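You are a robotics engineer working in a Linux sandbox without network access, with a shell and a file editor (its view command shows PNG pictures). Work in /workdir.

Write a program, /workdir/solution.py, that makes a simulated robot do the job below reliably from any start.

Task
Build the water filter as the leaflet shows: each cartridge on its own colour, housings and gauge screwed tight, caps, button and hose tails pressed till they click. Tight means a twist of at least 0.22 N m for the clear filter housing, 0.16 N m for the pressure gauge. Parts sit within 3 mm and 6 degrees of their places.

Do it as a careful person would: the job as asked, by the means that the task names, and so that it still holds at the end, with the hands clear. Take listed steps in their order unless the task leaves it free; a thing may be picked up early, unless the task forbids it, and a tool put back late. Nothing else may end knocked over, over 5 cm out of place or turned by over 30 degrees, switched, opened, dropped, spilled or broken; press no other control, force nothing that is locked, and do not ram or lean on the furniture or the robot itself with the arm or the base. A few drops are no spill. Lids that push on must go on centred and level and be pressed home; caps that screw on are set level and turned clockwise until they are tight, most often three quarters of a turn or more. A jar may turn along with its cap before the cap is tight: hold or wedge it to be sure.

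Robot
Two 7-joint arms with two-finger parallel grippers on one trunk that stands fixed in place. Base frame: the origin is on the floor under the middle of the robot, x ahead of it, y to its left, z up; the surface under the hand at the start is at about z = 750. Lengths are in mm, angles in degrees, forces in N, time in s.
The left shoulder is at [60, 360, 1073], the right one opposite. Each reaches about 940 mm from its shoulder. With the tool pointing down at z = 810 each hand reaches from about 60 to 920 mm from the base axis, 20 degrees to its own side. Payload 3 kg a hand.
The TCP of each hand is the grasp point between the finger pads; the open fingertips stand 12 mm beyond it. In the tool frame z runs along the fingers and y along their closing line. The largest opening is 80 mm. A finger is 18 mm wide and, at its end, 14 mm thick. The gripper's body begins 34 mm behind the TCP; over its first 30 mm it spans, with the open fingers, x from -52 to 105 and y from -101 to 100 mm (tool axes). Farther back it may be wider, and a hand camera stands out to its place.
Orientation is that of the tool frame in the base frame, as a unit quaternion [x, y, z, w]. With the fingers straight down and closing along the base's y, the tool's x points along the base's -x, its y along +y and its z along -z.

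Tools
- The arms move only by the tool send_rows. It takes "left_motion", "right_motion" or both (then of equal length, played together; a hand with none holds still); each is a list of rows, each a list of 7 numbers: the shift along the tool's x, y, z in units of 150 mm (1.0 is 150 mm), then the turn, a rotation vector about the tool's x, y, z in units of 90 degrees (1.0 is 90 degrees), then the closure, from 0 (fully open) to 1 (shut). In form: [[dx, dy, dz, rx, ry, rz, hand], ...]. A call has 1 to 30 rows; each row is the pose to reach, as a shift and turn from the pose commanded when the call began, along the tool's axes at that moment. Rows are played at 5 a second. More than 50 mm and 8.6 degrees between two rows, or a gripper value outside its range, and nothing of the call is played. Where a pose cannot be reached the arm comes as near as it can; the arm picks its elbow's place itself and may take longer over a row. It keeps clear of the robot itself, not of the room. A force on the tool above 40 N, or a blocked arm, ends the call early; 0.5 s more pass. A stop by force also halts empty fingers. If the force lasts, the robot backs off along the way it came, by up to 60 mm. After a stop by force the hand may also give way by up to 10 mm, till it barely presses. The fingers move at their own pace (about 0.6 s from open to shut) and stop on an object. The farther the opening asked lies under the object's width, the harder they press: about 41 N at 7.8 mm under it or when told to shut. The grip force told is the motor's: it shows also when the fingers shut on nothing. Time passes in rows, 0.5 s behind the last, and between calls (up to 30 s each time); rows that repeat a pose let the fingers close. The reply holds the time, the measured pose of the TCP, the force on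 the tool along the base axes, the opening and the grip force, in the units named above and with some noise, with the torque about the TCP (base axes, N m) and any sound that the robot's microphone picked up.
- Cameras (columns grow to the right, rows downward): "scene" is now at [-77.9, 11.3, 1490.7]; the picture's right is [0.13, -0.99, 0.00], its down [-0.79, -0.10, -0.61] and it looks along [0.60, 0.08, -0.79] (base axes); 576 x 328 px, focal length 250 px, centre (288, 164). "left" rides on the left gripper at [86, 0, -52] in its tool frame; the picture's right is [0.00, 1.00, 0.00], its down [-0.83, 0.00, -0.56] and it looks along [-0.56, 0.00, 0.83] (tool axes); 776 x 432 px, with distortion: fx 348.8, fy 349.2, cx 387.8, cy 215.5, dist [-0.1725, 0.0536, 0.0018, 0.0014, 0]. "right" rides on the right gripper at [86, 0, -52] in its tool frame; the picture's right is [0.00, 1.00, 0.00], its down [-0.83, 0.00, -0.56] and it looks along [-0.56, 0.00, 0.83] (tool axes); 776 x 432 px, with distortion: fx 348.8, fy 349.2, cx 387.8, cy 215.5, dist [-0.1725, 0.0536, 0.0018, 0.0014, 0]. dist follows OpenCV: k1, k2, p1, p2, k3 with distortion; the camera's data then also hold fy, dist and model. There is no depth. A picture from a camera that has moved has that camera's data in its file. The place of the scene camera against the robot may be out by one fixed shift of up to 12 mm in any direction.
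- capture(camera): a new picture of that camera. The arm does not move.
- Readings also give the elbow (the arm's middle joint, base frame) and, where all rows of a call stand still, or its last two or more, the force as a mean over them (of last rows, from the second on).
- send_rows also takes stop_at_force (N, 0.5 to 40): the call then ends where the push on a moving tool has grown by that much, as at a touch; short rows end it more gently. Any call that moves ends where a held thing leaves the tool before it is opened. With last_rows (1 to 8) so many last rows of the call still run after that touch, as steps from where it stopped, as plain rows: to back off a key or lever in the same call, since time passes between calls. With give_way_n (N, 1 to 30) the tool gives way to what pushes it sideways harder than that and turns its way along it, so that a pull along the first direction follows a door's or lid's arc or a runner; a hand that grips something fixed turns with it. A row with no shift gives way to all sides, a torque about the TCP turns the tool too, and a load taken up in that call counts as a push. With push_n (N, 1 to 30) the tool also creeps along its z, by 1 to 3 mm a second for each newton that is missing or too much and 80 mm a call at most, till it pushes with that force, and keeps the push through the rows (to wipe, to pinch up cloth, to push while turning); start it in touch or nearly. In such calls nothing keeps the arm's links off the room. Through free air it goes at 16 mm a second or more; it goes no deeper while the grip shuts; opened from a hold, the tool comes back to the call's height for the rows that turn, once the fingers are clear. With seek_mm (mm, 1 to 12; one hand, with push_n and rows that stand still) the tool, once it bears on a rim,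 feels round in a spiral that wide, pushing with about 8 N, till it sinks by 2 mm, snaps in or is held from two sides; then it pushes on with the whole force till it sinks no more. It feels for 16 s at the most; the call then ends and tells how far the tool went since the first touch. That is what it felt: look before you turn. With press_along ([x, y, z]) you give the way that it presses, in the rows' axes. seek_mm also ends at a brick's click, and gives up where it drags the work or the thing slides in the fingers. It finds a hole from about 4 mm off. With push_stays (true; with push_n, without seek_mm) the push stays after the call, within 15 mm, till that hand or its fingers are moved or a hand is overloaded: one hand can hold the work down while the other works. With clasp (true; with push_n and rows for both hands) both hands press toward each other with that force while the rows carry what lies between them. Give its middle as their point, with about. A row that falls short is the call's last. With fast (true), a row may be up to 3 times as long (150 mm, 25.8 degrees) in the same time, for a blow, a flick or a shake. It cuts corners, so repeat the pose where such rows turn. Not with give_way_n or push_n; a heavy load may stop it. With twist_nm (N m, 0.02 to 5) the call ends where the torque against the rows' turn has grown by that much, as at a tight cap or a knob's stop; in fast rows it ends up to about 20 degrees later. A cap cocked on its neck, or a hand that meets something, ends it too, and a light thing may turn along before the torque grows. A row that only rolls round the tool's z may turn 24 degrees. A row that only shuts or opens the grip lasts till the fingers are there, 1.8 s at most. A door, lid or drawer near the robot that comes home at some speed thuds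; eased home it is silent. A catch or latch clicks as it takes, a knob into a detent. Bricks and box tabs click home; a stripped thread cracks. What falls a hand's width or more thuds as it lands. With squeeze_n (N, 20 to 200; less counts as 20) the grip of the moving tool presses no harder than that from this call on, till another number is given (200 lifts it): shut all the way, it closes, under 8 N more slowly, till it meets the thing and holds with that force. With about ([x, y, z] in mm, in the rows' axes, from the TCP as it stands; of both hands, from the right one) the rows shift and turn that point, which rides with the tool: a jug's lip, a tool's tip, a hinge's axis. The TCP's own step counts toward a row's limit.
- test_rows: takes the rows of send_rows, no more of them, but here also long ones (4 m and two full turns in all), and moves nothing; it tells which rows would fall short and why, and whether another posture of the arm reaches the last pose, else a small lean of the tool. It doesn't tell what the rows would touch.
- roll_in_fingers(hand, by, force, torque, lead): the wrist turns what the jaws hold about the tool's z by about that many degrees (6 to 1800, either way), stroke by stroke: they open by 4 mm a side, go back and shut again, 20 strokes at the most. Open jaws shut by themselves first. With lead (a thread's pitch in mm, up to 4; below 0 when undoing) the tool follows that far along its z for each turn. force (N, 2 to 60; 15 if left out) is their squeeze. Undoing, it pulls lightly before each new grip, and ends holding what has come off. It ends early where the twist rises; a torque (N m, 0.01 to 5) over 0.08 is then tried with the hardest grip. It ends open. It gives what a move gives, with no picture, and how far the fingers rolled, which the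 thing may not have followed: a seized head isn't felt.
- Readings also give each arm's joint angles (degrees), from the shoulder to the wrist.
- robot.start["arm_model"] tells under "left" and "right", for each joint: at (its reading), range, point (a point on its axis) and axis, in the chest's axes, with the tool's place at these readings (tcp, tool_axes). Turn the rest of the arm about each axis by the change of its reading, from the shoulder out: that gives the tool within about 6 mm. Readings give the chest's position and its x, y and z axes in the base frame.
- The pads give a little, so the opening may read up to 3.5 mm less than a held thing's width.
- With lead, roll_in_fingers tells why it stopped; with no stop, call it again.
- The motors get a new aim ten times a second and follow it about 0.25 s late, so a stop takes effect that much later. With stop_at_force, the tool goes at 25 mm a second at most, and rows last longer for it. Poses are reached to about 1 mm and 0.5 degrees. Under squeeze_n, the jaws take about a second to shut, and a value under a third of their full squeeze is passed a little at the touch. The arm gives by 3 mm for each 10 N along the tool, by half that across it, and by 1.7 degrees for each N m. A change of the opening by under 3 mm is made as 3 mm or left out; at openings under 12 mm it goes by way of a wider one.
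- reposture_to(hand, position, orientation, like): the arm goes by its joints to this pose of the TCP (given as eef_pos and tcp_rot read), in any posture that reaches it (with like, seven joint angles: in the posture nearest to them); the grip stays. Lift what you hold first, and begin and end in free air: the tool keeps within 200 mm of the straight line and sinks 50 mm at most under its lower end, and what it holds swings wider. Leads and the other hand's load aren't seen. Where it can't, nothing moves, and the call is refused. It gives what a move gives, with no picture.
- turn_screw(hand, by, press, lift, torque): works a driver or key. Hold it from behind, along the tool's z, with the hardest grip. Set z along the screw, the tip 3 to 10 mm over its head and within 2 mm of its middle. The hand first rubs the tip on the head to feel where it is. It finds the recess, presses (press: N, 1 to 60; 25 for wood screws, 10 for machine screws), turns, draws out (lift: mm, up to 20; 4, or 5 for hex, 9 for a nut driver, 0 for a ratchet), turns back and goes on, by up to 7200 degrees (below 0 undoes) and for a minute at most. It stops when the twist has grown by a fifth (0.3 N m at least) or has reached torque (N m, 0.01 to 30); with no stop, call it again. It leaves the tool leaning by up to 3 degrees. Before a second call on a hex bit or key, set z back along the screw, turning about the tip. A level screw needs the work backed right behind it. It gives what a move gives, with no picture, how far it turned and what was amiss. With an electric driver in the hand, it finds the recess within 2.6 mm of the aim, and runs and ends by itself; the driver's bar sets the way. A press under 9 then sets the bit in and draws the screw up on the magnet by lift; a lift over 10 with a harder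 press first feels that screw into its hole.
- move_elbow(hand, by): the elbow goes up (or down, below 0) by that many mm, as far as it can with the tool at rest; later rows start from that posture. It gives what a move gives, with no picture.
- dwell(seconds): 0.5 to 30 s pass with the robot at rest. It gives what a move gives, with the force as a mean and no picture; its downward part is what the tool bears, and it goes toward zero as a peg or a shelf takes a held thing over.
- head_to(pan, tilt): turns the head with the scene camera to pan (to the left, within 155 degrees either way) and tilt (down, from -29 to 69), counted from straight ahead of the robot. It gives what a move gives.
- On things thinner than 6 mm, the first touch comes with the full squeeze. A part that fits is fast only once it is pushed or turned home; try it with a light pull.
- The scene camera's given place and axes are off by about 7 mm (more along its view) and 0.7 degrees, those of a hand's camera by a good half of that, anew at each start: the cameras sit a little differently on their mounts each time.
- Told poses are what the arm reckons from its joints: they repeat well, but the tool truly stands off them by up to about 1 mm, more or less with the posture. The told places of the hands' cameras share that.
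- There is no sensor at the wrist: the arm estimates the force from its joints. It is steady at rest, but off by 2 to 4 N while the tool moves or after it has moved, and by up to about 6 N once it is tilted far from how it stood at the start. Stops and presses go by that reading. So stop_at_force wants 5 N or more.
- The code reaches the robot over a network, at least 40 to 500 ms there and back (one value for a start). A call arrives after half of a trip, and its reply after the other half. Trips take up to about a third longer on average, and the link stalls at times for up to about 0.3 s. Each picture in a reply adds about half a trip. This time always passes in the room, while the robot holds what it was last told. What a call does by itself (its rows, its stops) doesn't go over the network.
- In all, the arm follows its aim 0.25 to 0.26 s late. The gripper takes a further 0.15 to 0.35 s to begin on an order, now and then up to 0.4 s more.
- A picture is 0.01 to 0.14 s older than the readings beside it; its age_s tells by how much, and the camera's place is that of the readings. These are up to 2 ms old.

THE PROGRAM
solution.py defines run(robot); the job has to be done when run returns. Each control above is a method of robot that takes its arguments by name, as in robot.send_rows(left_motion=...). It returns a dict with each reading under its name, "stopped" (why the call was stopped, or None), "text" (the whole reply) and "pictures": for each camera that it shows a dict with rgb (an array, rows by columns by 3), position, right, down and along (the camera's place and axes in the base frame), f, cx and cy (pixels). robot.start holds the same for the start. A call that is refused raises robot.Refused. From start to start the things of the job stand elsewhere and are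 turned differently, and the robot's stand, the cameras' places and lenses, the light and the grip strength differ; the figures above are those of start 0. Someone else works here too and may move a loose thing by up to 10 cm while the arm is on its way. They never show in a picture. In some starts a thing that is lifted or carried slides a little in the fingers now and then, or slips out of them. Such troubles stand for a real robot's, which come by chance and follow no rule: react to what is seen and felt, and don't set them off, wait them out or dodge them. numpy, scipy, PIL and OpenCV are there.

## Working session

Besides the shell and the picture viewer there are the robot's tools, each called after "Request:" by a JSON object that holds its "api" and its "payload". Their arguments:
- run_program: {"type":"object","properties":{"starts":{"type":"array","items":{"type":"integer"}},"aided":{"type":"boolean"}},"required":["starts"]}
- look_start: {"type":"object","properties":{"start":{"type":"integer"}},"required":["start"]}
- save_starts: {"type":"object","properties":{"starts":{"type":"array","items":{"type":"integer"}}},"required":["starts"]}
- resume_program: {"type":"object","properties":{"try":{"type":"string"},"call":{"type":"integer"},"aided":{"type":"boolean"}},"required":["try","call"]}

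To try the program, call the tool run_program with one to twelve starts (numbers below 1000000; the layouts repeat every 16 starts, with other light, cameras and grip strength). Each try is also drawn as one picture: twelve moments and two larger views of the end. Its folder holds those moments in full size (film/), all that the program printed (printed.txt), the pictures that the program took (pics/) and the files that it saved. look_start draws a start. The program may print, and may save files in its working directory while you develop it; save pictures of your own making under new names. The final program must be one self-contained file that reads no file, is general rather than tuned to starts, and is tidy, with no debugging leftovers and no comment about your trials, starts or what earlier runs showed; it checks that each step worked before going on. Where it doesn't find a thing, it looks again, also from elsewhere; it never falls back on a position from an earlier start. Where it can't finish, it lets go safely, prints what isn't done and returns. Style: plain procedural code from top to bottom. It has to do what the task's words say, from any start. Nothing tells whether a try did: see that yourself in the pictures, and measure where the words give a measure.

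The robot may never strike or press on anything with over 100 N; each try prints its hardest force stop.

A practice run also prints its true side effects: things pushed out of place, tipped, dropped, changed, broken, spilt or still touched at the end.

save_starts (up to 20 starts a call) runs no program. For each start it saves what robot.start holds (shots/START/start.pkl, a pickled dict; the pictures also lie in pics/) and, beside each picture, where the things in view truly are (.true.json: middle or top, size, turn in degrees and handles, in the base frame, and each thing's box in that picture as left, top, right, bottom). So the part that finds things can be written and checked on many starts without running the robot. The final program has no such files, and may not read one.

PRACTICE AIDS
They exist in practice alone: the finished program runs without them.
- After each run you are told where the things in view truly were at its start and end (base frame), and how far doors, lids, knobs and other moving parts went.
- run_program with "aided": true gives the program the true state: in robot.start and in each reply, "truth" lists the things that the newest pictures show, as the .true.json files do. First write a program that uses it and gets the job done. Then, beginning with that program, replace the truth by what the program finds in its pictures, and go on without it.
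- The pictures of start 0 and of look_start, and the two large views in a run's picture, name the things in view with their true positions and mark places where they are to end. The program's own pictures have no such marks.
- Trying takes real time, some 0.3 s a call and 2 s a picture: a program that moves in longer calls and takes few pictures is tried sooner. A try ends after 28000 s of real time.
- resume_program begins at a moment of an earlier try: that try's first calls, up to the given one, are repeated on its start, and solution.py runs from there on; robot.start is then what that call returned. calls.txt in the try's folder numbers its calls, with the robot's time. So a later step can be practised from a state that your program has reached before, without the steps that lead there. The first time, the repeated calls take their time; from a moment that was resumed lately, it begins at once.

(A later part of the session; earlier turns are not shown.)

```bash
cd /workdir && cat src/h_clear.py src/i_look.py
```

```text
# ---------------------------------------------------------------- keeping clear

# The hand's body, the box on its back, the camera and the wrist: lower and upper corners in the tool's axes.
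HAND_BOXES = [((-24, -102, -60), (24, 102, -34)), ((-32, -102, -100), (32, 102, -60)), ((-52, -14, -82), (-28, 14, -42)),
              ((20, -16, -98), (110, 16, -48)), ((-52, -52, -240), (52, 52, -100))]
WRIST = 235.0       # how far the wrist is behind the TCP
FAR = 30.0          # gaps wider than this are all alike
BLOCKED = 100.0     # the cost of a pose for each loose thing that has to be moved out of its way
SHELF_Z = 1380.0    # the underside of the shelf over the back of the bench


def filled(low, high, step):
    """Points all through a box."""
    sides = [np.linspace(a, b, int(np.ceil((b - a) / step)) + 1) for a, b in zip(low, high)]
    return np.stack(np.meshgrid(*sides), -1).reshape(-1, 3)


def skin(thing):
    """Points on the thing's outside."""
    tubes, boxes = solids([thing], True)
    points = [p + filled((*low[:2], high[2]), high, 12) @ rot.T for _, p, rot, low, high in boxes]
    for _, foot, axis, _, outer, length in tubes:
        rim = outer * heading(np.linspace(0, 360, int(8 + outer / 2), endpoint=False)) @ frame(axis, [0.6, 0.7, 0.1]).T
        points += [foot + axis * z + rim for z in np.linspace(0, length, int(length / 12) + 2)] + [foot + axis * length + rim / 2]
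    return np.concatenate(points)


def obstacles(ignore=()):
    """Points on all that stands about, each lot with its thing if that is a loose part, else with None."""
    follow()
    lots = [(thing if thing["on"] is None and thing["kind"] in END_GRIP else None, skin(thing))
            for thing in S["things"] if not any(thing is other for other in ignore)]
    lots += [(None, p + filled((*low[:2], high[2]), high, 14) @ rot.T) for _, p, rot, low, high in S["leaflet"]]
    return lots + [(None, points) for points in S["fixtures"]]


def load_boxes(hand):
    """A box round what the hand holds, in the tool's axes."""
    if not held(hand):
        return []
    points = skin(new_thing(held(hand)["kind"], *held(hand)["local"]))
    return [(points.min(0), points.max(0))]


def moving_boxes(hand):
    return HAND_BOXES + finger_boxes(max(S["gap"][hand], reading(hand, "opening"))) + load_boxes(hand)


def gaps(points, boxes, p, rot):
    """For each pose of the tool, the gap between its boxes and the points."""
    low, high = np.array(boxes, float).transpose(1, 0, 2)
    points = points[((points > p.min(0) - 300) & (points < p.max(0) + 300)).all(1)]
    local = (points - p[:, None]) @ rot
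    pose, point = np.nonzero(((local > low.min(0) - FAR) & (local < high.max(0) + FAR)).all(-1))
    near, gap = local[pose, point][:, None], np.full(len(p), FAR)
    np.minimum.at(gap, pose, np.linalg.norm(np.maximum(np.maximum(low - near, near - high), 0), axis=-1).min(1))
    return gap


def underside(boxes, rot):
    """For each attitude of the tool, the height of its boxes' lowest corner over the TCP."""
    return (np.array(boxes, float) * rot[:, None, None, 2]).min(2).sum(-1).min(-1)


def meets_shelf(p, rot):
    """For each pose of the tool, whether the wrist would come too near the shelf."""
    wrist = p - WRIST * rot[:, :, 2]
    return (wrist[:, 0] + 80 > S["shelf"]) & (wrist[:, 2] + 80 > SHELF_Z)


def rate(hand, p, rot, boxes, lots, approach=60.0):
    """The cost of each pose, reached along the fingers (infinite if it can't be), and the loose thing in its way."""
    q, awkward = postures(hand, np.concatenate([p, p - approach * rot[:, :, 2]]), np.concatenate([rot, rot]))
    wrist = forward(hand, q[:len(p)])[2][:, 5]
    cost = awkward.reshape(2, -1).max(0) + (np.clip(-SIDE[hand] * wrist[:, 1] - 200, 0, 220) / 30) ** 2
    cost += 40 * (np.linalg.norm(from_shoulder(OTHER[hand], p - (WRIST + approach) * rot[:, :, 2]), axis=1) < 215)
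    cost[(p[:, 2] + underside(HAND_BOXES, rot) < MAT_Z + 4) | (wrist[:, 2] < MAT_Z + 80) | meets_shelf(p - approach * rot[:, :, 2], rot)] = np.inf
    swept, blocker = [(np.subtract(low, (0, 0, approach)), high) for low, high in boxes + HAND_BOXES], [None] * len(p)
    for thing, points in lots:
        gap = np.minimum(gaps(points, swept, p, rot), np.linalg.norm(points[::3] - wrist[:, None], axis=2).min(1) - 75)
        close = gap < (3 if thing or S["failures"] < 3 else 0.3)
        cost += np.where(close, BLOCKED if thing else np.inf, (np.maximum(20 - gap, 0) / 5) ** 2)
        blocker = [thing if hit else before for hit, before in zip(close, blocker)]
    return cost, blocker


def way_across(hand, p, rot, limit):
    """Poses from the hand's own to this one, turning as the joints would: straight, but for keeping x under the limit
    and keeping wide of the shoulder."""
    (p0, rot0), ends = aimed_pose(hand), (reading(hand, "joint angles"), postures(hand, p, rot)[0][0])
    places, attitudes, _, _ = forward(hand, np.linspace(*ends, 21))
    if np.linalg.norm(places[-1] - p) > 5 or angle_of(attitudes[-1] @ rot.T) > 1.5:
        raise Trouble(f"the {hand} hand does not reach {p.round()}")
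    between = np.linspace(*np.minimum([p0, p], (limit, np.inf, np.inf)), 12)
    outward = from_shoulder(hand, between)
    far = np.linalg.norm(outward, axis=1, keepdims=True)
    corners = np.vstack([p0, between + unit(outward) * np.maximum(np.minimum(np.linspace(far[0], far[-1], 12), 480) - far, 0), p])
    lengths = np.r_[0, np.linalg.norm(np.diff(corners, axis=0), axis=1).cumsum()]
    spin = 20 * angle_of(attitudes[1:] @ attitudes[:-1].transpose(0, 2, 1)).max()
    count = int(max(lengths[-1] / (25 if held(hand) else 40), spin / 7)) + 2
    attitudes = forward(hand, np.linspace(*ends, count))[1]
    attitudes[0], attitudes[-1] = rot0, rot
    return np.stack([np.interp(np.linspace(0, lengths[-1], count), lengths, side) for side in corners.T], 1), attitudes


def clear_way(hand, p, rot, limit):
    """The way across, raised over all things. Loads go low, unless a part that is not found may stand anywhere."""
    (places, attitudes), boxes = way_across(hand, p, rot, limit), moving_boxes(hand)
    points = np.concatenate([np.zeros((1, 3))] + [points for _, points in obstacles([held(hand)])])
    high = np.linalg.norm((places[-1] - places[0])[:2]) > 60 and (not held(hand) or missing())
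    needed = np.maximum(places[:, 2], MAT_Z + (175 if high else 20) - underside(boxes, attitudes))
    count = np.arange(len(places))
    ramp = 20 * np.maximum(np.abs(count - count[:, None]) - 2, 0)
    while True:
        places[:, 2] = (needed - ramp).max(1)
        close = gaps(points, boxes, places, attitudes) < 18
        if not close.any():
            return places, attitudes
        needed[close] = places[close, 2] + 15


def go_across(hand, p, rot):
    """Go up as far as is needed, across, in front of the shelf if need be, and down. Tells whether the hand got there."""
    start, ways = aimed_pose(hand), []
    for limit in (np.inf, 650, 550, 450):
        ways.append(clear_way(hand, p, rot, limit))
        if not meets_shelf(*ways[-1]).any():
            break
    across, step = list(zip(*min(ways, key=lambda way: meets_shelf(*way).sum()))), 25 if held(hand) else 40
    poses = [start] + line(start, across[0], step) + across + across[-1:] + line(across[-1], (p, rot), step) + [(p, rot)]
    if send(hand, poses[1:]) and any(word in (S["reading"]["stopped"] or "") for word in ("blocked", "force")):
        reached = np.argmin([np.linalg.norm(place - tool_pose(hand)[0]) for place, _ in poses])
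        send(hand, line(aimed_pose(hand), poses[max(reached - 2, 0)], 15))
        raise Trouble(f"the {hand} arm met something on its way")
    return arrived(hand, p, rot)


def travel(hand, p, rot):
    """Go to a pose. An arm that falls short takes a new posture high over the front of the bench and goes on from there."""
    if not go_across(hand, p, rot):
        (x, y, z), attitude = aimed_pose(hand)
        high = 1010 - underside(moving_boxes(hand), np.array([attitude, DOWN])).min()
        for corner in ((x, y, max(z, 1040)), (min(x, 480), y, max(z, 1040)), (min(x, 480), y, max(z, high))):
            send(hand, line(aimed_pose(hand), (np.array(corner), attitude), 25))
        go_by_joints(hand, np.array([480, 300 * SIDE[hand], high]), DOWN)
        if not go_across(hand, p, rot):
            raise Trouble(f"the {hand} hand does not get to {p.round()}")


def park(hand):
    """Take the hand out of the way of the other arm, and give its own arm an easy posture."""
    p = np.array([300, 580 * SIDE[hand], 1120])
    if not arrived(hand, p, DOWN):
        travel(hand, p, DOWN)
        if np.abs(reading(hand, "joint angles") - postures(hand, p, DOWN)[0][0]).max() > 15:
            go_by_joints(hand, p, DOWN)


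# ---------------------------------------------------------------- looking

# The views over the bench, for the left hand and mirrored for the right: spot looked at, yaw, lean and distance.
OVERVIEW = [(640, 130, 30, 10, 400), (680, 430, 10, 12, 400), (420, 490, 0, 24, 390), (400, 250, 80, 12, 380),
            (500, 110, -20, 20, 360), (450, 40, -60, 0, 400), (540, 360, -100, 24, 370), (350, 540, -50, 20, 380)]
BENCH = cells((235, -620), (1000, 720))
YAWS = np.arange(0, 360, 15)
STUBBY = ("button", "cap")
FAINT = ("tail", "housing", "white")        # shiny, clear or shaded, so that less of their outline shows


def missing():
    """The kinds of part of which fewer are known than the leaflet lists."""
    return [kind for kind in WANTED if kind != "pin" and shortfall(kind)]


def look(hand):
    follow()
    return make_view(call("capture", camera=hand)["pictures"][hand], hand)


def viewpoint(hand, spot, yaw, lean, far):
    """The tool's pose from which its camera has this spot in the middle of the picture."""
    rot, (place, axes) = tool_down(yaw, lean), S["mount"][hand]
    return spot - rot @ (place + axes[:, 2] * far), rot


def overview(shift=0.0):
    views = []
    for hand in HANDS:
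        park(OTHER[hand])
        S["gap"][hand], side = 80.0, SIDE[hand]
        for x, y, yaw, lean, far in OVERVIEW:
            pose = viewpoint(hand, np.array([x, y * side, MAT_Z]), (yaw + shift) * side, lean, far)
            if postures(hand, *pose)[1][0] < np.inf:
                travel(hand, *pose)
                views.append(look(hand))
    return views


def refit(thing, views, spread, axes=np.eye(3), starts=(), least=0.32, reaches=(8, 5, 3, 2, 2)):
    """Fit a known thing anew, also from other starting poses. If the pictures don't bear it out, it stays as it was."""
    before, tries = (thing["p"], thing["rot"]), []
    for p, rot in (before, *starts):
        thing.update(p=p, rot=rot)
        tries.append(dict(fit(thing, views, spread, axes, reaches)))
    rivals = [one for one in tries if one["evidence"] > tries[0]["evidence"] + 2 and one["score"] > max(0.9 * tries[0]["score"], 0.2)]
    thing.update(max(rivals, key=lambda one: one["evidence"], default=tries[0]))
    note_fit(thing, before, tries)  #DEV
    if thing["score"] < least * (0.55 if thing["kind"] in FAINT else 1):
        thing["p"], thing["rot"] = before
        return False
    return True


def other_rests(part):
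    """From afar, a button or a cap looks much the same standing and lying: the poses in which it might rest at its spot."""
    floor = min((TABLE_Z, MAT_Z, MAT_Z + SLAB), key=lambda z: abs(z - lowest(part)))
    rests = [resting(part["kind"], middle(part)[:2], *rest, floor) for rest in [(0, 0)] + [(90, bearing) for bearing in YAWS[:12:2]]]
    return [(rest["p"], rest["rot"]) for rest in rests if part["kind"] in STUBBY]


def reversed_pose(part):
    """The part's pose if it lay the other way round."""
    length = 99.0 if part["kind"] in COLOURS else height_of(part["kind"])
    return part["p"] + part["rot"][:, 2] * length, part["rot"] * (1, -1, -1)


def mind_hole(part, views):
    """Only the hole tells the two ends of a button or a cap apart: see at which end it is."""
    vote, axis = 0.0, part["rot"][:, 2]
    for view in views if part["kind"] in STUBBY else ():
        end = np.sign((view["eye"] - middle(part)) @ axis)
        face = middle(part) + end * axis * height_of(part["kind"]) / 2
        far, facing = np.linalg.norm(view["eye"] - face), abs(unit(view["eye"] - face) @ axis)
        circles = face + np.multiply.outer((0.5, 2.2, 6.8), heading(YAWS) @ part["rot"].T)
        px = project(view, circles)
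        if facing > max(0.25, far / 1000) and in_picture(view, px).all():
            if (cast(view["eye"], circles[1], *others(part, view))[1] > far - 5).all():
                light = sample(view["smooth"], px).sum(-1)
                vote -= end * facing / far * (0.72 - np.percentile(light[:2], 25) / (np.median(light[2]) + 1))
    if vote < 0:
        part["p"], part["rot"] = reversed_pose(part)


def mind_pin(part, views):
    """Only the pin tells the two ends of the white cartridge apart: see, over all looks so far, at which end it stands out."""
    vote = part.get("pin", 0.0)
    for view, end in [(view, end) for view in views for end in (-1, 1)]:
        axis = part["rot"][:, 2] * end
        face = part["p"] + (part["rot"][:, 2] + axis) * 49.5
        far, sight_line = np.linalg.norm(view["eye"] - face), unit(view["eye"] - face)
        points = face + np.linspace(3, 6.5, 8)[:, None, None] * axis + np.multiply.outer((-8.5, 0, 8.5), unit(np.cross(axis, sight_line)))
        px = project(view, points)
        if -0.2 < sight_line @ axis < 0.5 and in_picture(view, px).all():
            if (cast(view["eye"], points[3], *others(part, view))[1] > far - 10).all():
                rgb = sample(view["smooth"], px)
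                contrast = np.linalg.norm(rgb[:, ::2] - rgb[:, 1:2], axis=-1).min(1) / (np.linalg.norm(rgb[:, 1], axis=-1) + 20)
                vote += end * (min(np.percentile(contrast, 35), 0.3) - 0.14)
    if vote < 0:
        part["p"], part["rot"] = reversed_pose(part)
    part["pin"] = abs(vote)


def settle(part, views):
    """See which way round a part is. If it seems nearly upright on the table, the mat or a puck, it stands exactly so."""
    (mind_pin if part["kind"] == "white" and tilt_of(part) > 50 else mind_hole)(part, views)
    floor = min((TABLE_Z, MAT_Z, PUCK_Z)[:2 + (part["kind"] == "ring")], key=lambda z: abs(z - part["p"][2]))
    if part["kind"] in END_GRIP and tilt_of(part) < (18 if part["kind"] == "gauge" else 9):
        displace(part, middle(part), np.zeros(3), swing(part["rot"][:, 2], UP))
        if abs(part["p"][2] - floor) < 3.6:
            part["p"] = np.r_[part["p"][:2], floor]
        fit(part, views, (3, 3, 0.1, 0.05, 0.05, 0.05), reaches=(4, 2, 2))


def take_stock(views, xy):
    """Check the loose things over this grid against the pictures, drop those that are gone, and find what is missing.
    A part that the pictures bear out poorly is kept only if a fresh search finds nothing better."""
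    doubted = []
    for thing in list(S["things"]):
        own, place = best_views(thing, views), middle(thing)[:2]
        if thing["on"] is None and len(own) > 1 and (place > xy[0, 0]).all() and (place < xy[-1, -1]).all():
            if refit(thing, own, (3, 3, 2, 1, 1, 2) if thing["kind"] == "base" else (3, 3, 2, 8, 8, 8), least=0.3):
                settle(thing, own)
                if thing["score"] < 0.45 and thing["kind"] in END_GRIP or look_alikes(thing["kind"]):
                    doubted.append(thing)
                    forget(thing)
            elif thing["kind"] != "pin":
                forget(thing)
    if not things_of("base") and not find(views, xy, "base"):
        S["things"] += doubted
        return
    S["base"] = things_of("base")[0]
    follow()
    for kind in WANTED:
        for thing in find(views, xy, kind, doubted=doubted):
            settle(thing, best_views(thing, views))
    for kind in [kind for kind in END_GRIP if kind in S["lost"]]:
        if shortfall(kind) and kind == S["step"][0] and not seat_taken():
            find_on_seat(views)
        find(views, cells(S["base"]["p"][:2] - 160, S["base"]["p"][:2] + 160), kind, MAT_Z + SLAB)
    S["things"] += [thing for thing in doubted if not overlaps(thing, [other for other in S["things"] if not other["on"]])]
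    S["things"] = [thing for kind, number in WANTED.items() for thing in things_of(kind)[:number]]
    note_stock()  #DEV


def cell_of(points):
    """The indices of the bench's cells under these points."""
    cell = np.clip(np.round((points[..., :2] - BENCH[0, 0]) / CELL).astype(int), 0, np.subtract(BENCH.shape[:2], 1))
    return cell[..., 0], cell[..., 1]


def map_bench(views):
    """Note how much bare mat or table is round each cell, the pucks under the rings, and the large things at the back."""
    bare = [(votes(views, BENCH, colour, z) > 0.7).astype(np.uint8) for colour, z in (("mat", MAT_Z), ("wood", TABLE_Z))]
    mat, wood = (cv2.distanceTransform(np.pad(cell, 1), cv2.DIST_L2, 5)[1:-1, 1:-1] * CELL for cell in bare)
    pieces, sizes = cv2.connectedComponentsWithStats(cv2.dilate((mat > CELL).astype(np.uint8), np.ones((9, 9))))[1:3]
    corners = cv2.boxPoints(cv2.minAreaRect(cv2.findNonZero(((pieces == 1 + sizes[1:, 4].argmax()) & (mat > CELL)).astype(np.uint8))))
    board = cv2.dilate(cv2.fillConvexPoly(np.zeros_like(bare[0]), corners.round().astype(np.int32), 1), np.ones((7, 7)))
    S["room"], S["floor"] = np.where(board, mat, wood - 25), np.where(board, MAT_Z, TABLE_Z)
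    back, large = BENCH[board > 0][:, 0].max(), cv2.morphologyEx(1 - bare[1], cv2.MORPH_OPEN, np.ones((31, 31))) > 0
    S["shelf"], clutter = back + 100, at_level(BENCH, TABLE_Z + 150)[::5, ::5][(large & (BENCH[..., 0] > back + 70))[::5, ::5]]
    for _, p, rot, low, high in S["leaflet"]:
        across = (clutter - p) @ rot[:, 1]
        clutter = clutter[(across < low[1] - 60) | (across > high[1] + 60)]
        under = p + filled((low[0] + 40, low[1], 0), (low[0] + 40, high[1], 0), 3) @ rot.T
        across = (under[wood[cell_of(under)] == 0] - p) @ rot[:, 1]
        if len(across) > 100:
            low[1], high[1] = across.min() - 5, across.max() + 5
    S["fixtures"] = [np.concatenate([clutter, clutter - 70 * UP, np.zeros((1, 3))])]
    S["fixtures"] += [np.r_[ring["p"][:2], MAT_Z + 7] + 28 * heading(YAWS) for ring in things_of("ring") if ring["p"][2] > MAT_Z + 6]


def first_survey():
    """Look over the whole bench, and again from other sides while anything is not found."""
    views = overview()
    find_leaflet(calibrate(views))
    for shift in (25, -25, None):
        base = things_of("base") or find(views, BENCH, "base")
        balance(views, base[0]["p"] * (1, 0, 1) + (-40, 50, 0) if base else np.array([500, 50, MAT_Z]))
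        take_stock(views, BENCH)
        if not missing() or shift is None:
            break
        views += overview(shift)
    if not things_of("base"):
        raise Trouble("the base is not to be seen")
    map_bench(views)


def look_round(spot):
    """Take stock of all that is near a spot, from three sides."""
    spot, lots, options = np.r_[spot[:2], MAT_Z], obstacles(), []
    for hand in HANDS:
        p, rot = (np.array(column) for column in zip(*(viewpoint(hand, spot, yaw, 16, 340) for yaw in YAWS)))
        cost = np.minimum(rate(hand, p, rot, finger_boxes(80), lots)[0], BLOCKED)
        for first in range(len(YAWS)):
            for apart in (3, 5):
                three = (first + apart * np.arange(3)) % len(YAWS)
                options.append((cost[three].sum() - apart + 3 * (hand != S["busy"]), hand, three[cost[three] < BLOCKED], p, rot))
    _, hand, chosen, p, rot = min(options, key=lambda option: option[0])
    park(OTHER[hand])
    S["gap"][hand], views = 80.0, []
    for k in chosen:
        travel(hand, p[k], rot[k])
        views.append(look(hand))
    take_stock(views, cells(spot[:2] - 210, spot[:2] + 210))
```

```bash
cd /workdir && cat src/j_take.py
```

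```text
# ---------------------------------------------------------------- taking parts and setting them down

# Grips from a part's end and from its side: the width between the pads, the TCP's distance from its foot, and how far askew.
END_GRIP = {"button": (18.7, 18.5), "tail": (9.8, 32), "gauge": (37.1, 26), "ring": (5.3, 14.2), "cap": (24.7, 18),
            "housing": (37, 152), **{colour: (32, 92) for colour in COLOURS}}
SIDE_GRIP = {"tail": (17.1, (8,), (0, 14, 28)), "housing": (53, (80, 95, 65, 110, 50, 35), (0, 18, 30)),
             **{colour: (32, (45, 58, 32, 72, 20, 84), (0, 22, 45)) for colour in COLOURS}}
RING_WALL = 25.3
HOVER = 60.0
MOST_LEAN = (-28.0, 45.0)       # with the hand low over the bench: the camera downward, and upward


def leaned(part, ways):
    """These ways to take a part with the hand leaning: for places too far, too near or too cramped to come straight down."""
    axis, points, rolls = part["rot"][:, 2], skin(part), (-24, -12, 0, 12, 24) if tilt_of(part) > 50 else (0,)
    for _, cost, width, gap, p, straight in ways:
        for pitch in (-28, -14, 0, 14, 28) if abs(straight[:, 1] @ axis) < 0.1 else ():
            for roll in rolls:
                rot = turn(axis, roll) @ turn(straight[:, 1], pitch) @ straight
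                if gaps(points, HAND_BOXES, p[None], rot[None])[0] > 0.5:
                    yield "other", cost + np.hypot(pitch, roll), width, gap, p, rot


def grasps(part, leaning):
    """The ways to take a part. From the "end" it can be mounted, from the "side" handed over, else only moved."""
    kind, foot, axis, tilt = part["kind"], part["p"], part["rot"][:, 2], tilt_of(part)
    bearing, (width, height), ways = bearing_of(part), END_GRIP[kind], []
    if kind == "ring":
        behind = height - 2.5 - 4 * (tilt > 12)     # with nothing under it, the wall must come well between the pads
        for yaw in YAWS:
            aligned = swing(UP, axis) @ tool_down(yaw)
            for n, rot in enumerate((aligned, tool_down(yaw))[:1 + (tilt > 5)]):
                ways += [("end", 2 * n, width, 14, foot + axis * 2.5 + side * RING_WALL * aligned[:, 1] - rot[:, 2] * behind, rot)
                         for side in (-1, 1)]
    elif tilt < 9:
        ways = [("end", 0, width, width + 15, foot + axis * height, swing(UP, axis) @ tool_down(yaw)) for yaw in YAWS]
    elif tilt > 50 and kind in SIDE_GRIP:
        across, heights, skews = SIDE_GRIP[kind]
        for askew in {sign * skew for skew in skews for sign in (-1, 1)}:
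            slant = np.radians(abs(askew))
            gap = max(across + 15, across / np.cos(slant) + 18 * np.tan(slant) + 7)
            for flip in (0, 180):
                rot, use = tool_down(bearing + askew + flip), "other" if flip or askew else "side"
                ways += [(use, (askew / 8) ** 2 + n, across, gap, foot + axis * s, rot) for n, s in enumerate(heights)]
                ways += [("other", (askew / 8) ** 2 + 5, width, width + 15, foot + axis * 29, rot)] * (kind == "tail")
    else:
        for flip, lean in ((180, max(-tilt, MOST_LEAN[0])), (0, min(tilt, MOST_LEAN[1]))):
            for yaw, askew in [(yaw, 0) for yaw in YAWS[::2]] if tilt > 160 else [(bearing + flip, a) for a in (0, -18, 18)]:
                for share in (1, 0.6, 0.2):
                    rot = tool_down(yaw + askew, lean * share)
                    ways.append(("other", (askew / 8) ** 2 + max(tilt - abs(lean) * share, 0) / 6, width, width + 15,
                                 foot + axis * (height - 8.5) - rot[:, 2] * 8.5, rot))
    if kind in STUBBY and abs(tilt - 90) < 15:
        for rot in (tool_down(bearing - 90), tool_down(bearing + 90)):
            ways += [("other", 25 + abs(x), height_of(kind), height_of(kind) + 10, middle(part) + x * rot[:, 0], rot) for x in (-4, 0, 4)]
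    on_slab = over_base(middle(part)) and middle(part)[2] > MAT_Z + SLAB and lowest(part) > MAT_Z + 20
    floor = max(lowest(part), (S["base"]["p"][2] + SLAB + 0.5) * on_slab)
    for use, cost, width, gap, p, rot in leaned(part, ways) if leaning else ways:
        cost *= 1 + part.get("turns", 0) * (use == "other")
        tips = p + filled((-9, -gap / 2 - 14, 12), (9, gap / 2 + 14, 12), 9) @ rot.T
        too_low = max(floor + (1.6 if kind == "ring" else 2.5) - tips[:, 2].min(), 0)
        if leaning and too_low > 9:
            continue
        cost += 3 * max((S["floor"][cell_of(tips)] + 1 - tips[:, 2] - too_low).max(), 0) + 8 * too_low * (kind == "ring")
        cost += 25 * sum(np.linalg.norm(p - plan["p"]) < 14 and angle_of(rot @ plan["rot"].T) < 25 for plan in S["failed"])
        yield dict(part=part, use=use, cost=cost, p=p + UP * too_low, rot=rot, width=width, gap=gap, leaning=leaning)


def jostled(way, lots):
    """The things that a long, lying part would swing into as fingers that come askew turn it square."""
    part, across = way["part"], way["rot"][:, 1]
    axis, radius = part["rot"][:, 2], radius_of(part["kind"])
    if part["kind"] not in SIDE_GRIP or abs(axis @ across) < 0.1:
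        return []
    along = np.linspace(radius / 2, height_of(part["kind"]) - radius / 2, 16) - (way["p"] - part["p"]) @ axis
    spines = way["p"] + along[:, None] * unit(axis - np.multiply.outer((0, 0.5, 1), axis @ across * across))[:, None]
    rooms = [cKDTree(points).query(spines)[0].min(1) for _, points in lots]
    return [thing for (thing, _), (now, *swung) in zip(lots, rooms) if min(swung) < min(now - 1, radius + 4)]


def best_grasp(part, afterwards, leaning=False):
    """The cheapest way to take a part, given the cost of what must follow for each hand and kind of grip."""
    every, lots, plans = list(grasps(part, leaning)), obstacles([part]), []
    for way in every:
        hit = jostled(way, lots)
        way.update(cost=way["cost"] + BLOCKED * len(hit), blocker=next(filter(None, hit), None) if S["failures"] < 3 else None)
    for width, gap in {(way["width"], way["gap"]) for way in every}:
        ways = [way for way in every if (way["width"], way["gap"]) == (width, gap)]
        p, rot = (np.array([way[key] for way in ways]) for key in ("p", "rot"))
        for hand in HANDS:
            cost, blocker = rate(hand, p, rot, finger_boxes(gap) + finger_boxes(width), lots)
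            cost += 1.0 * (hand != S["busy"]) + angle_of(rot @ DOWN.T) / 120 + np.maximum(-SIDE[hand] * p[:, 1], 0) / 60
            plans += [dict(way, hand=hand, blocker=thing or way["blocker"], cost=way["cost"] + more + afterwards.get((hand, way["use"]), 0))
                      for way, more, thing in zip(ways, cost, blocker)]
    best = min(plans, key=lambda plan: plan["cost"], default=None)
    return best if leaning or best["cost"] < np.inf else best_grasp(part, afterwards, True) or best


def confirm(hand, part):
    """Find a loose part anew in a close picture or else in one from higher up, with more of it in view and less shade."""
    p, rot = aimed_pose(hand)
    for higher, least in ((0, 0.32), (80, 0.48)):
        if higher:
            move(hand, p + UP * higher, rot)
        views = [look(hand)]
        if refit(part, views, (4, 4, 1, 6, 6, 6), starts=other_rests(part), least=least, reaches=(12, 8, 5, 3, 2)):
            settle(part, views)
            if higher:
                move(hand, p, rot)
            return
    raise Trouble(f"the {part['kind']} is not where it was")


def check_hold(hand, view, spread):
    """See how the part sits in the fingers. The spread is along and about the tool's axes."""
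    part, rot = held(hand), view["tool_axes"]
    slid = [(part["p"] - UP * far, part["rot"]) for far in (3.5, 7, 12) if spread[2] > 1.2]
    if refit(part, [view], spread, rot, slid, least=0.22):
        mind_hole(part, [view])
    attach(part, hand)


def seize(hand, part, width, slack=0.0):
    """Shut the fingers on a part, which comes to lie midway between the pads."""
    opening = grip(hand, 0, 20 if part["kind"] == "ring" else 200)
    if not width - 1.7 < opening < width + 1.7 + slack:
        grip(hand, width + 12)
        raise Trouble(f"the fingers did not get the {part['kind']}")
    attach(part, hand)
    (foot, axes), askew = part["local"], max(opening - width - 1.5, 0) / 22
    axis, along = unit(np.clip(axes[:, 2], (-1, -askew, -1), (1, askew, 1))), foot @ axes[:, 2]
    aside = np.copysign(RING_WALL - 1.2, foot[1]) * (part["kind"] == "ring")
    if abs(axes[1, 2]) > 0.9:
        axis, along = np.array([0, np.sign(axes[1, 2]), 0]), -width / 2
    part.update(local=((foot - axes[:, 2] * along) * (1, 0, 1) + axis * along + (0, aside, 0), swing(axes[:, 2], axis) @ axes), width=width)


def pick(plan):
    """Look at a part from just above it and take it. Tells whether it still lay so that the plan held."""
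    hand, part = plan["hand"], plan["part"]
    park(OTHER[hand])
    S["gap"][hand], S["spot"] = plan["gap"], middle(part)
    S["failed"].append(plan)
    travel(hand, plan["p"] - plan["rot"][:, 2] * HOVER, plan["rot"])
    confirm(hand, part)
    apart = lambda way: np.linalg.norm(way["p"] - plan["p"]) + angle_of(way["rot"] @ plan["rot"].T)
    alike = (way for way in grasps(part, plan["leaning"]) if all(way[key] == plan[key] for key in ("use", "width", "gap")))
    way = min(alike, key=apart, default=None)
    if way is None or apart(way) > 14:
        S["failed"].pop()
        return False
    short = feel_to(hand, way["p"], way["rot"])
    if part["kind"] == "ring":
        move(hand, way["p"] - way["rot"][:, 2] * max(short - 3, 0), way["rot"])
    elif short > 4 and tool_pose(hand)[0][2] > MAT_Z + 15.5:
        raise Trouble(f"the fingers do not get down beside the {part['kind']}")
    seize(hand, part, way["width"], way["gap"] - way["width"] - 6 if way["use"] == "other" else part["kind"] == "ring")
    check_hold(hand, look(hand), (0.8, 0.4, 1.0, 0.3, 0.5 if way["use"] == "end" else 3, 0.3))
    p, rot = aimed_pose(hand)
    if not pull_free(hand, line((p, rot), (p + UP * 20, rot), 5)):
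        let_go(hand)
        raise Trouble(f"the {part['kind']} does not come free")
    S["failed"].pop()
    S["spot"] = None
    return True


def meeting(giver):
    """Where the giver holds its part upright, low over the bench, for the other hand to take it from above."""
    part, taker = held(giver), OTHER[giver]
    (foot, axes), lots, base = part["local"], obstacles([part]), S["base"]["p"]
    p, rot, cost = [], [], []
    for ahead in (0.3, 0.7):
        level = frame([ahead, -SIDE[giver], 0], -UP)
        for x in (420, base[0] - 110, base[0] - 50):
            for y in (0, 90 * SIDE[giver]):
                for z in (920, 960, 1000, 1050, 1100):
                    p.append((x, y, z))
                    rot.append(swing(level @ axes[:, 2], UP) @ level)
                    cost.append((z - 920) / 25 + abs(x - base[0] + 110) / 30)
    p, rot = np.array(p), np.array(rot)
    cost += rate(giver, p, rot, finger_boxes(80) + load_boxes(giver), lots, 110)[0]
    top, down = p + rot @ foot + UP * END_GRIP[part["kind"]][1], np.array([frame(-UP, one[:, 2]) for one in rot])
    cost += rate(taker, top, down, [], lots)[0]
    if cost.min() >= BLOCKED:
        raise Trouble("there is no room to pass a part from hand to hand")
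    return p[cost.argmin()], rot[cost.argmin()]


def hand_over(giver):
    """Stand a part that is held from its side upright, see it from two places, and take it by its end with the other hand."""
    part, taker = held(giver), OTHER[giver]
    (width, height), wide = END_GRIP[part["kind"]], reading(giver, "opening") + 16
    travel(giver, *meeting(giver))
    follow()
    (pads, level), views = tool_pose(giver), []

    def end():
        axis = part["rot"][:, 2]
        return part["p"] + axis * max(height, (pads - part["p"]) @ axis + 24), frame(-axis, level[:, 2])

    S["gap"][taker] = width + 16
    for aside in (-70 * np.sign(level[0, 1]), 0):
        travel(taker, end()[0] + UP * HOVER + level[:, 1] * aside, end()[1])
        views.append(look(taker))
    slid = [(part["p"] + way * far, part["rot"]) for way in (-UP, level[:, 2]) for far in (5, 10)]
    if not refit(part, views, (3, 1.5, 2.5, 1, 4, 1), level, slid, least=0.25):
        raise Trouble(f"the {part['kind']} is not seen in the other hand")
    attach(part, giver)
    if feel_to(taker, *end()) > 3:
        raise Trouble(f"the fingers do not get down beside the {part['kind']}")
    follow()
    seize(taker, part, width, 2)
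    grip(giver, wide)
    back_off(giver, 110)
    check_hold(taker, look(taker), (1.0, 0.4, 1.0, 0.3, 1.5, 0.3))
    park(giver)
    return taker


def loosen(hand, by):
    """Take the load off the hand, then open it by so much."""
    follow()
    held(hand)["on"] = None
    eased = (0, 0, -0.42 * max(-reading(hand, "force") @ tool_pose(hand)[1][:, 2], 0))
    send_rows(hand, [(eased, np.zeros(3), gap) for gap in (0, reading(hand, "opening") + by)])


def let_go(hand):
    """Open the hand and draw it back. Out of a ring it leans away, so as not to wedge."""
    part = held(hand)
    ring = part["kind"] == "ring"
    loosen(hand, 4 if ring else 12)
    for lean in (6, 14) if ring else (0,):
        p, rot = aimed_pose(hand)
        tipped = turn(np.cross(UP, p - middle(part)), lean) @ rot
        out = p + 13 * (rot - tipped)[:, 2] + UP
        if pull_free(hand, line((p, rot), (out, tipped)) + line((out, tipped), (out - 25 * tipped[:, 2], tipped), 5)):
            return back_off(hand, HOVER - 26)
    raise Trouble(f"the fingers do not come away from the {part['kind']}")


def strain(hand, spots):
    """How far these spots are from the middle of the hand's reach: up to 1 it works there with ease."""
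    return np.abs(np.linalg.norm(from_shoulder(hand, spots), axis=1) - 510) / 230


def set_down(hand, for_both=False):
    """Put the held part on a free spot: as upright as can be, or lying if it is held from the side.
    One that does not come to stand yet goes where the hand can turn it further, and one that was in the way goes well aside."""
    part = held(hand)
    kind, (foot, axes), lots = part["kind"], part["local"], obstacles([part])
    slant, half = np.degrees(np.arctan2(-axes[0, 2], -axes[2, 2])) * (abs(axes[1, 2]) < 0.9), height_of(kind) / 2
    lying = kind in SIDE_GRIP and bool(abs(slant) > 60)
    rot = np.array([tool_down(yaw, np.clip(np.copysign(90 * lying, slant) - slant, *MOST_LEAN)) for yaw in YAWS])
    rot = rot[(rot @ axes)[:, 0, 2] > -0.3] if lying else rot[::2]
    released = new_thing(kind, rot[0] @ foot, rot[0] @ axes)
    under, unfinished = lowest(released), for_both and not lying and tilt_of(released) > 45
    boxes = finger_boxes(reading(hand, "opening") + 15) + load_boxes(hand) + [((-125, -102, -98), (125, 102, -48))] * lying
    spots = np.dstack([BENCH, S["floor"]])[::5, ::5][S["room"][::5, ::5] > radius_of(kind) + 10]
    free = cKDTree(np.concatenate([points for _, points in lots])[:, :2]).query(spots[:, :2])[0] - radius_of(kind)
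    merit = np.minimum(free, 110) - 0.12 * np.linalg.norm(spots - tool_pose(hand)[0], axis=1)
    merit -= 200 * for_both * (strain(OTHER[hand], spots) > 1) + 140 * unfinished * strain(hand, spots)
    if kind != S["step"][0]:
        for place in [tool_pose(hand)[0], seat_line()[0]] + [middle(other) for other in things_of(S["step"][0]) if not other["on"]]:
            merit -= 200 * (np.linalg.norm((spots - place)[:, :2], axis=1) < 170)
    merit[(free < 15) | (strain(hand, spots) > 1)] = -np.inf
    plans, further = [], np.array([tool_down(bearing_of(dict(rot=one @ axes)), MOST_LEAN[1]) for one in rot])
    while len(plans) < 6 and merit.max() > -np.inf:
        spot = spots[merit.argmax()]
        p = spot - (rot @ (foot + axes[:, 2] * half)) * (1, 1, 0) + UP * (0.7 - under)
        ends = cell_of(spot + np.multiply.outer((-half, half), rot @ axes[:, 2]))
        flat = ((S["floor"][ends] == spot[2]) & (S["room"][ends] > 15)).all(0)
        cost = np.where(flat, angle_of(rot @ tool_pose(hand)[1].T) / 120, np.inf)
        if cost.min() < np.inf:
            cost += rate(hand, p, rot, boxes, lots)[0] + (np.minimum(rate(hand, p, further, [], lots)[0], 50) if unfinished else 0)
        if cost.min() < BLOCKED:
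            plans.append((cost.min() - merit.max() / 8, p[cost.argmin()], rot[cost.argmin()]))
        merit[np.linalg.norm(spots - spot, axis=1) < 40] = -np.inf
    if not plans:
        raise Trouble(f"there is no room to set the {kind} down")
    _, p, rot = min(plans, key=lambda plan: plan[0])
    travel(hand, p - rot[:, 2] * 25, rot)
    feel_to(hand, p, rot, step=3)
    let_go(hand)
    part["turns"] = part.get("turns", 0) + unfinished
    if not lying and kind != "ring":
        tilt = min((tilt for tilt, _ in RESTS[kind]), key=lambda tilt: abs(tilt - tilt_of(part)))
        part.update(resting(kind, middle(part)[:2], tilt, bearing_of(part), p[2] - 0.7 + under))
```

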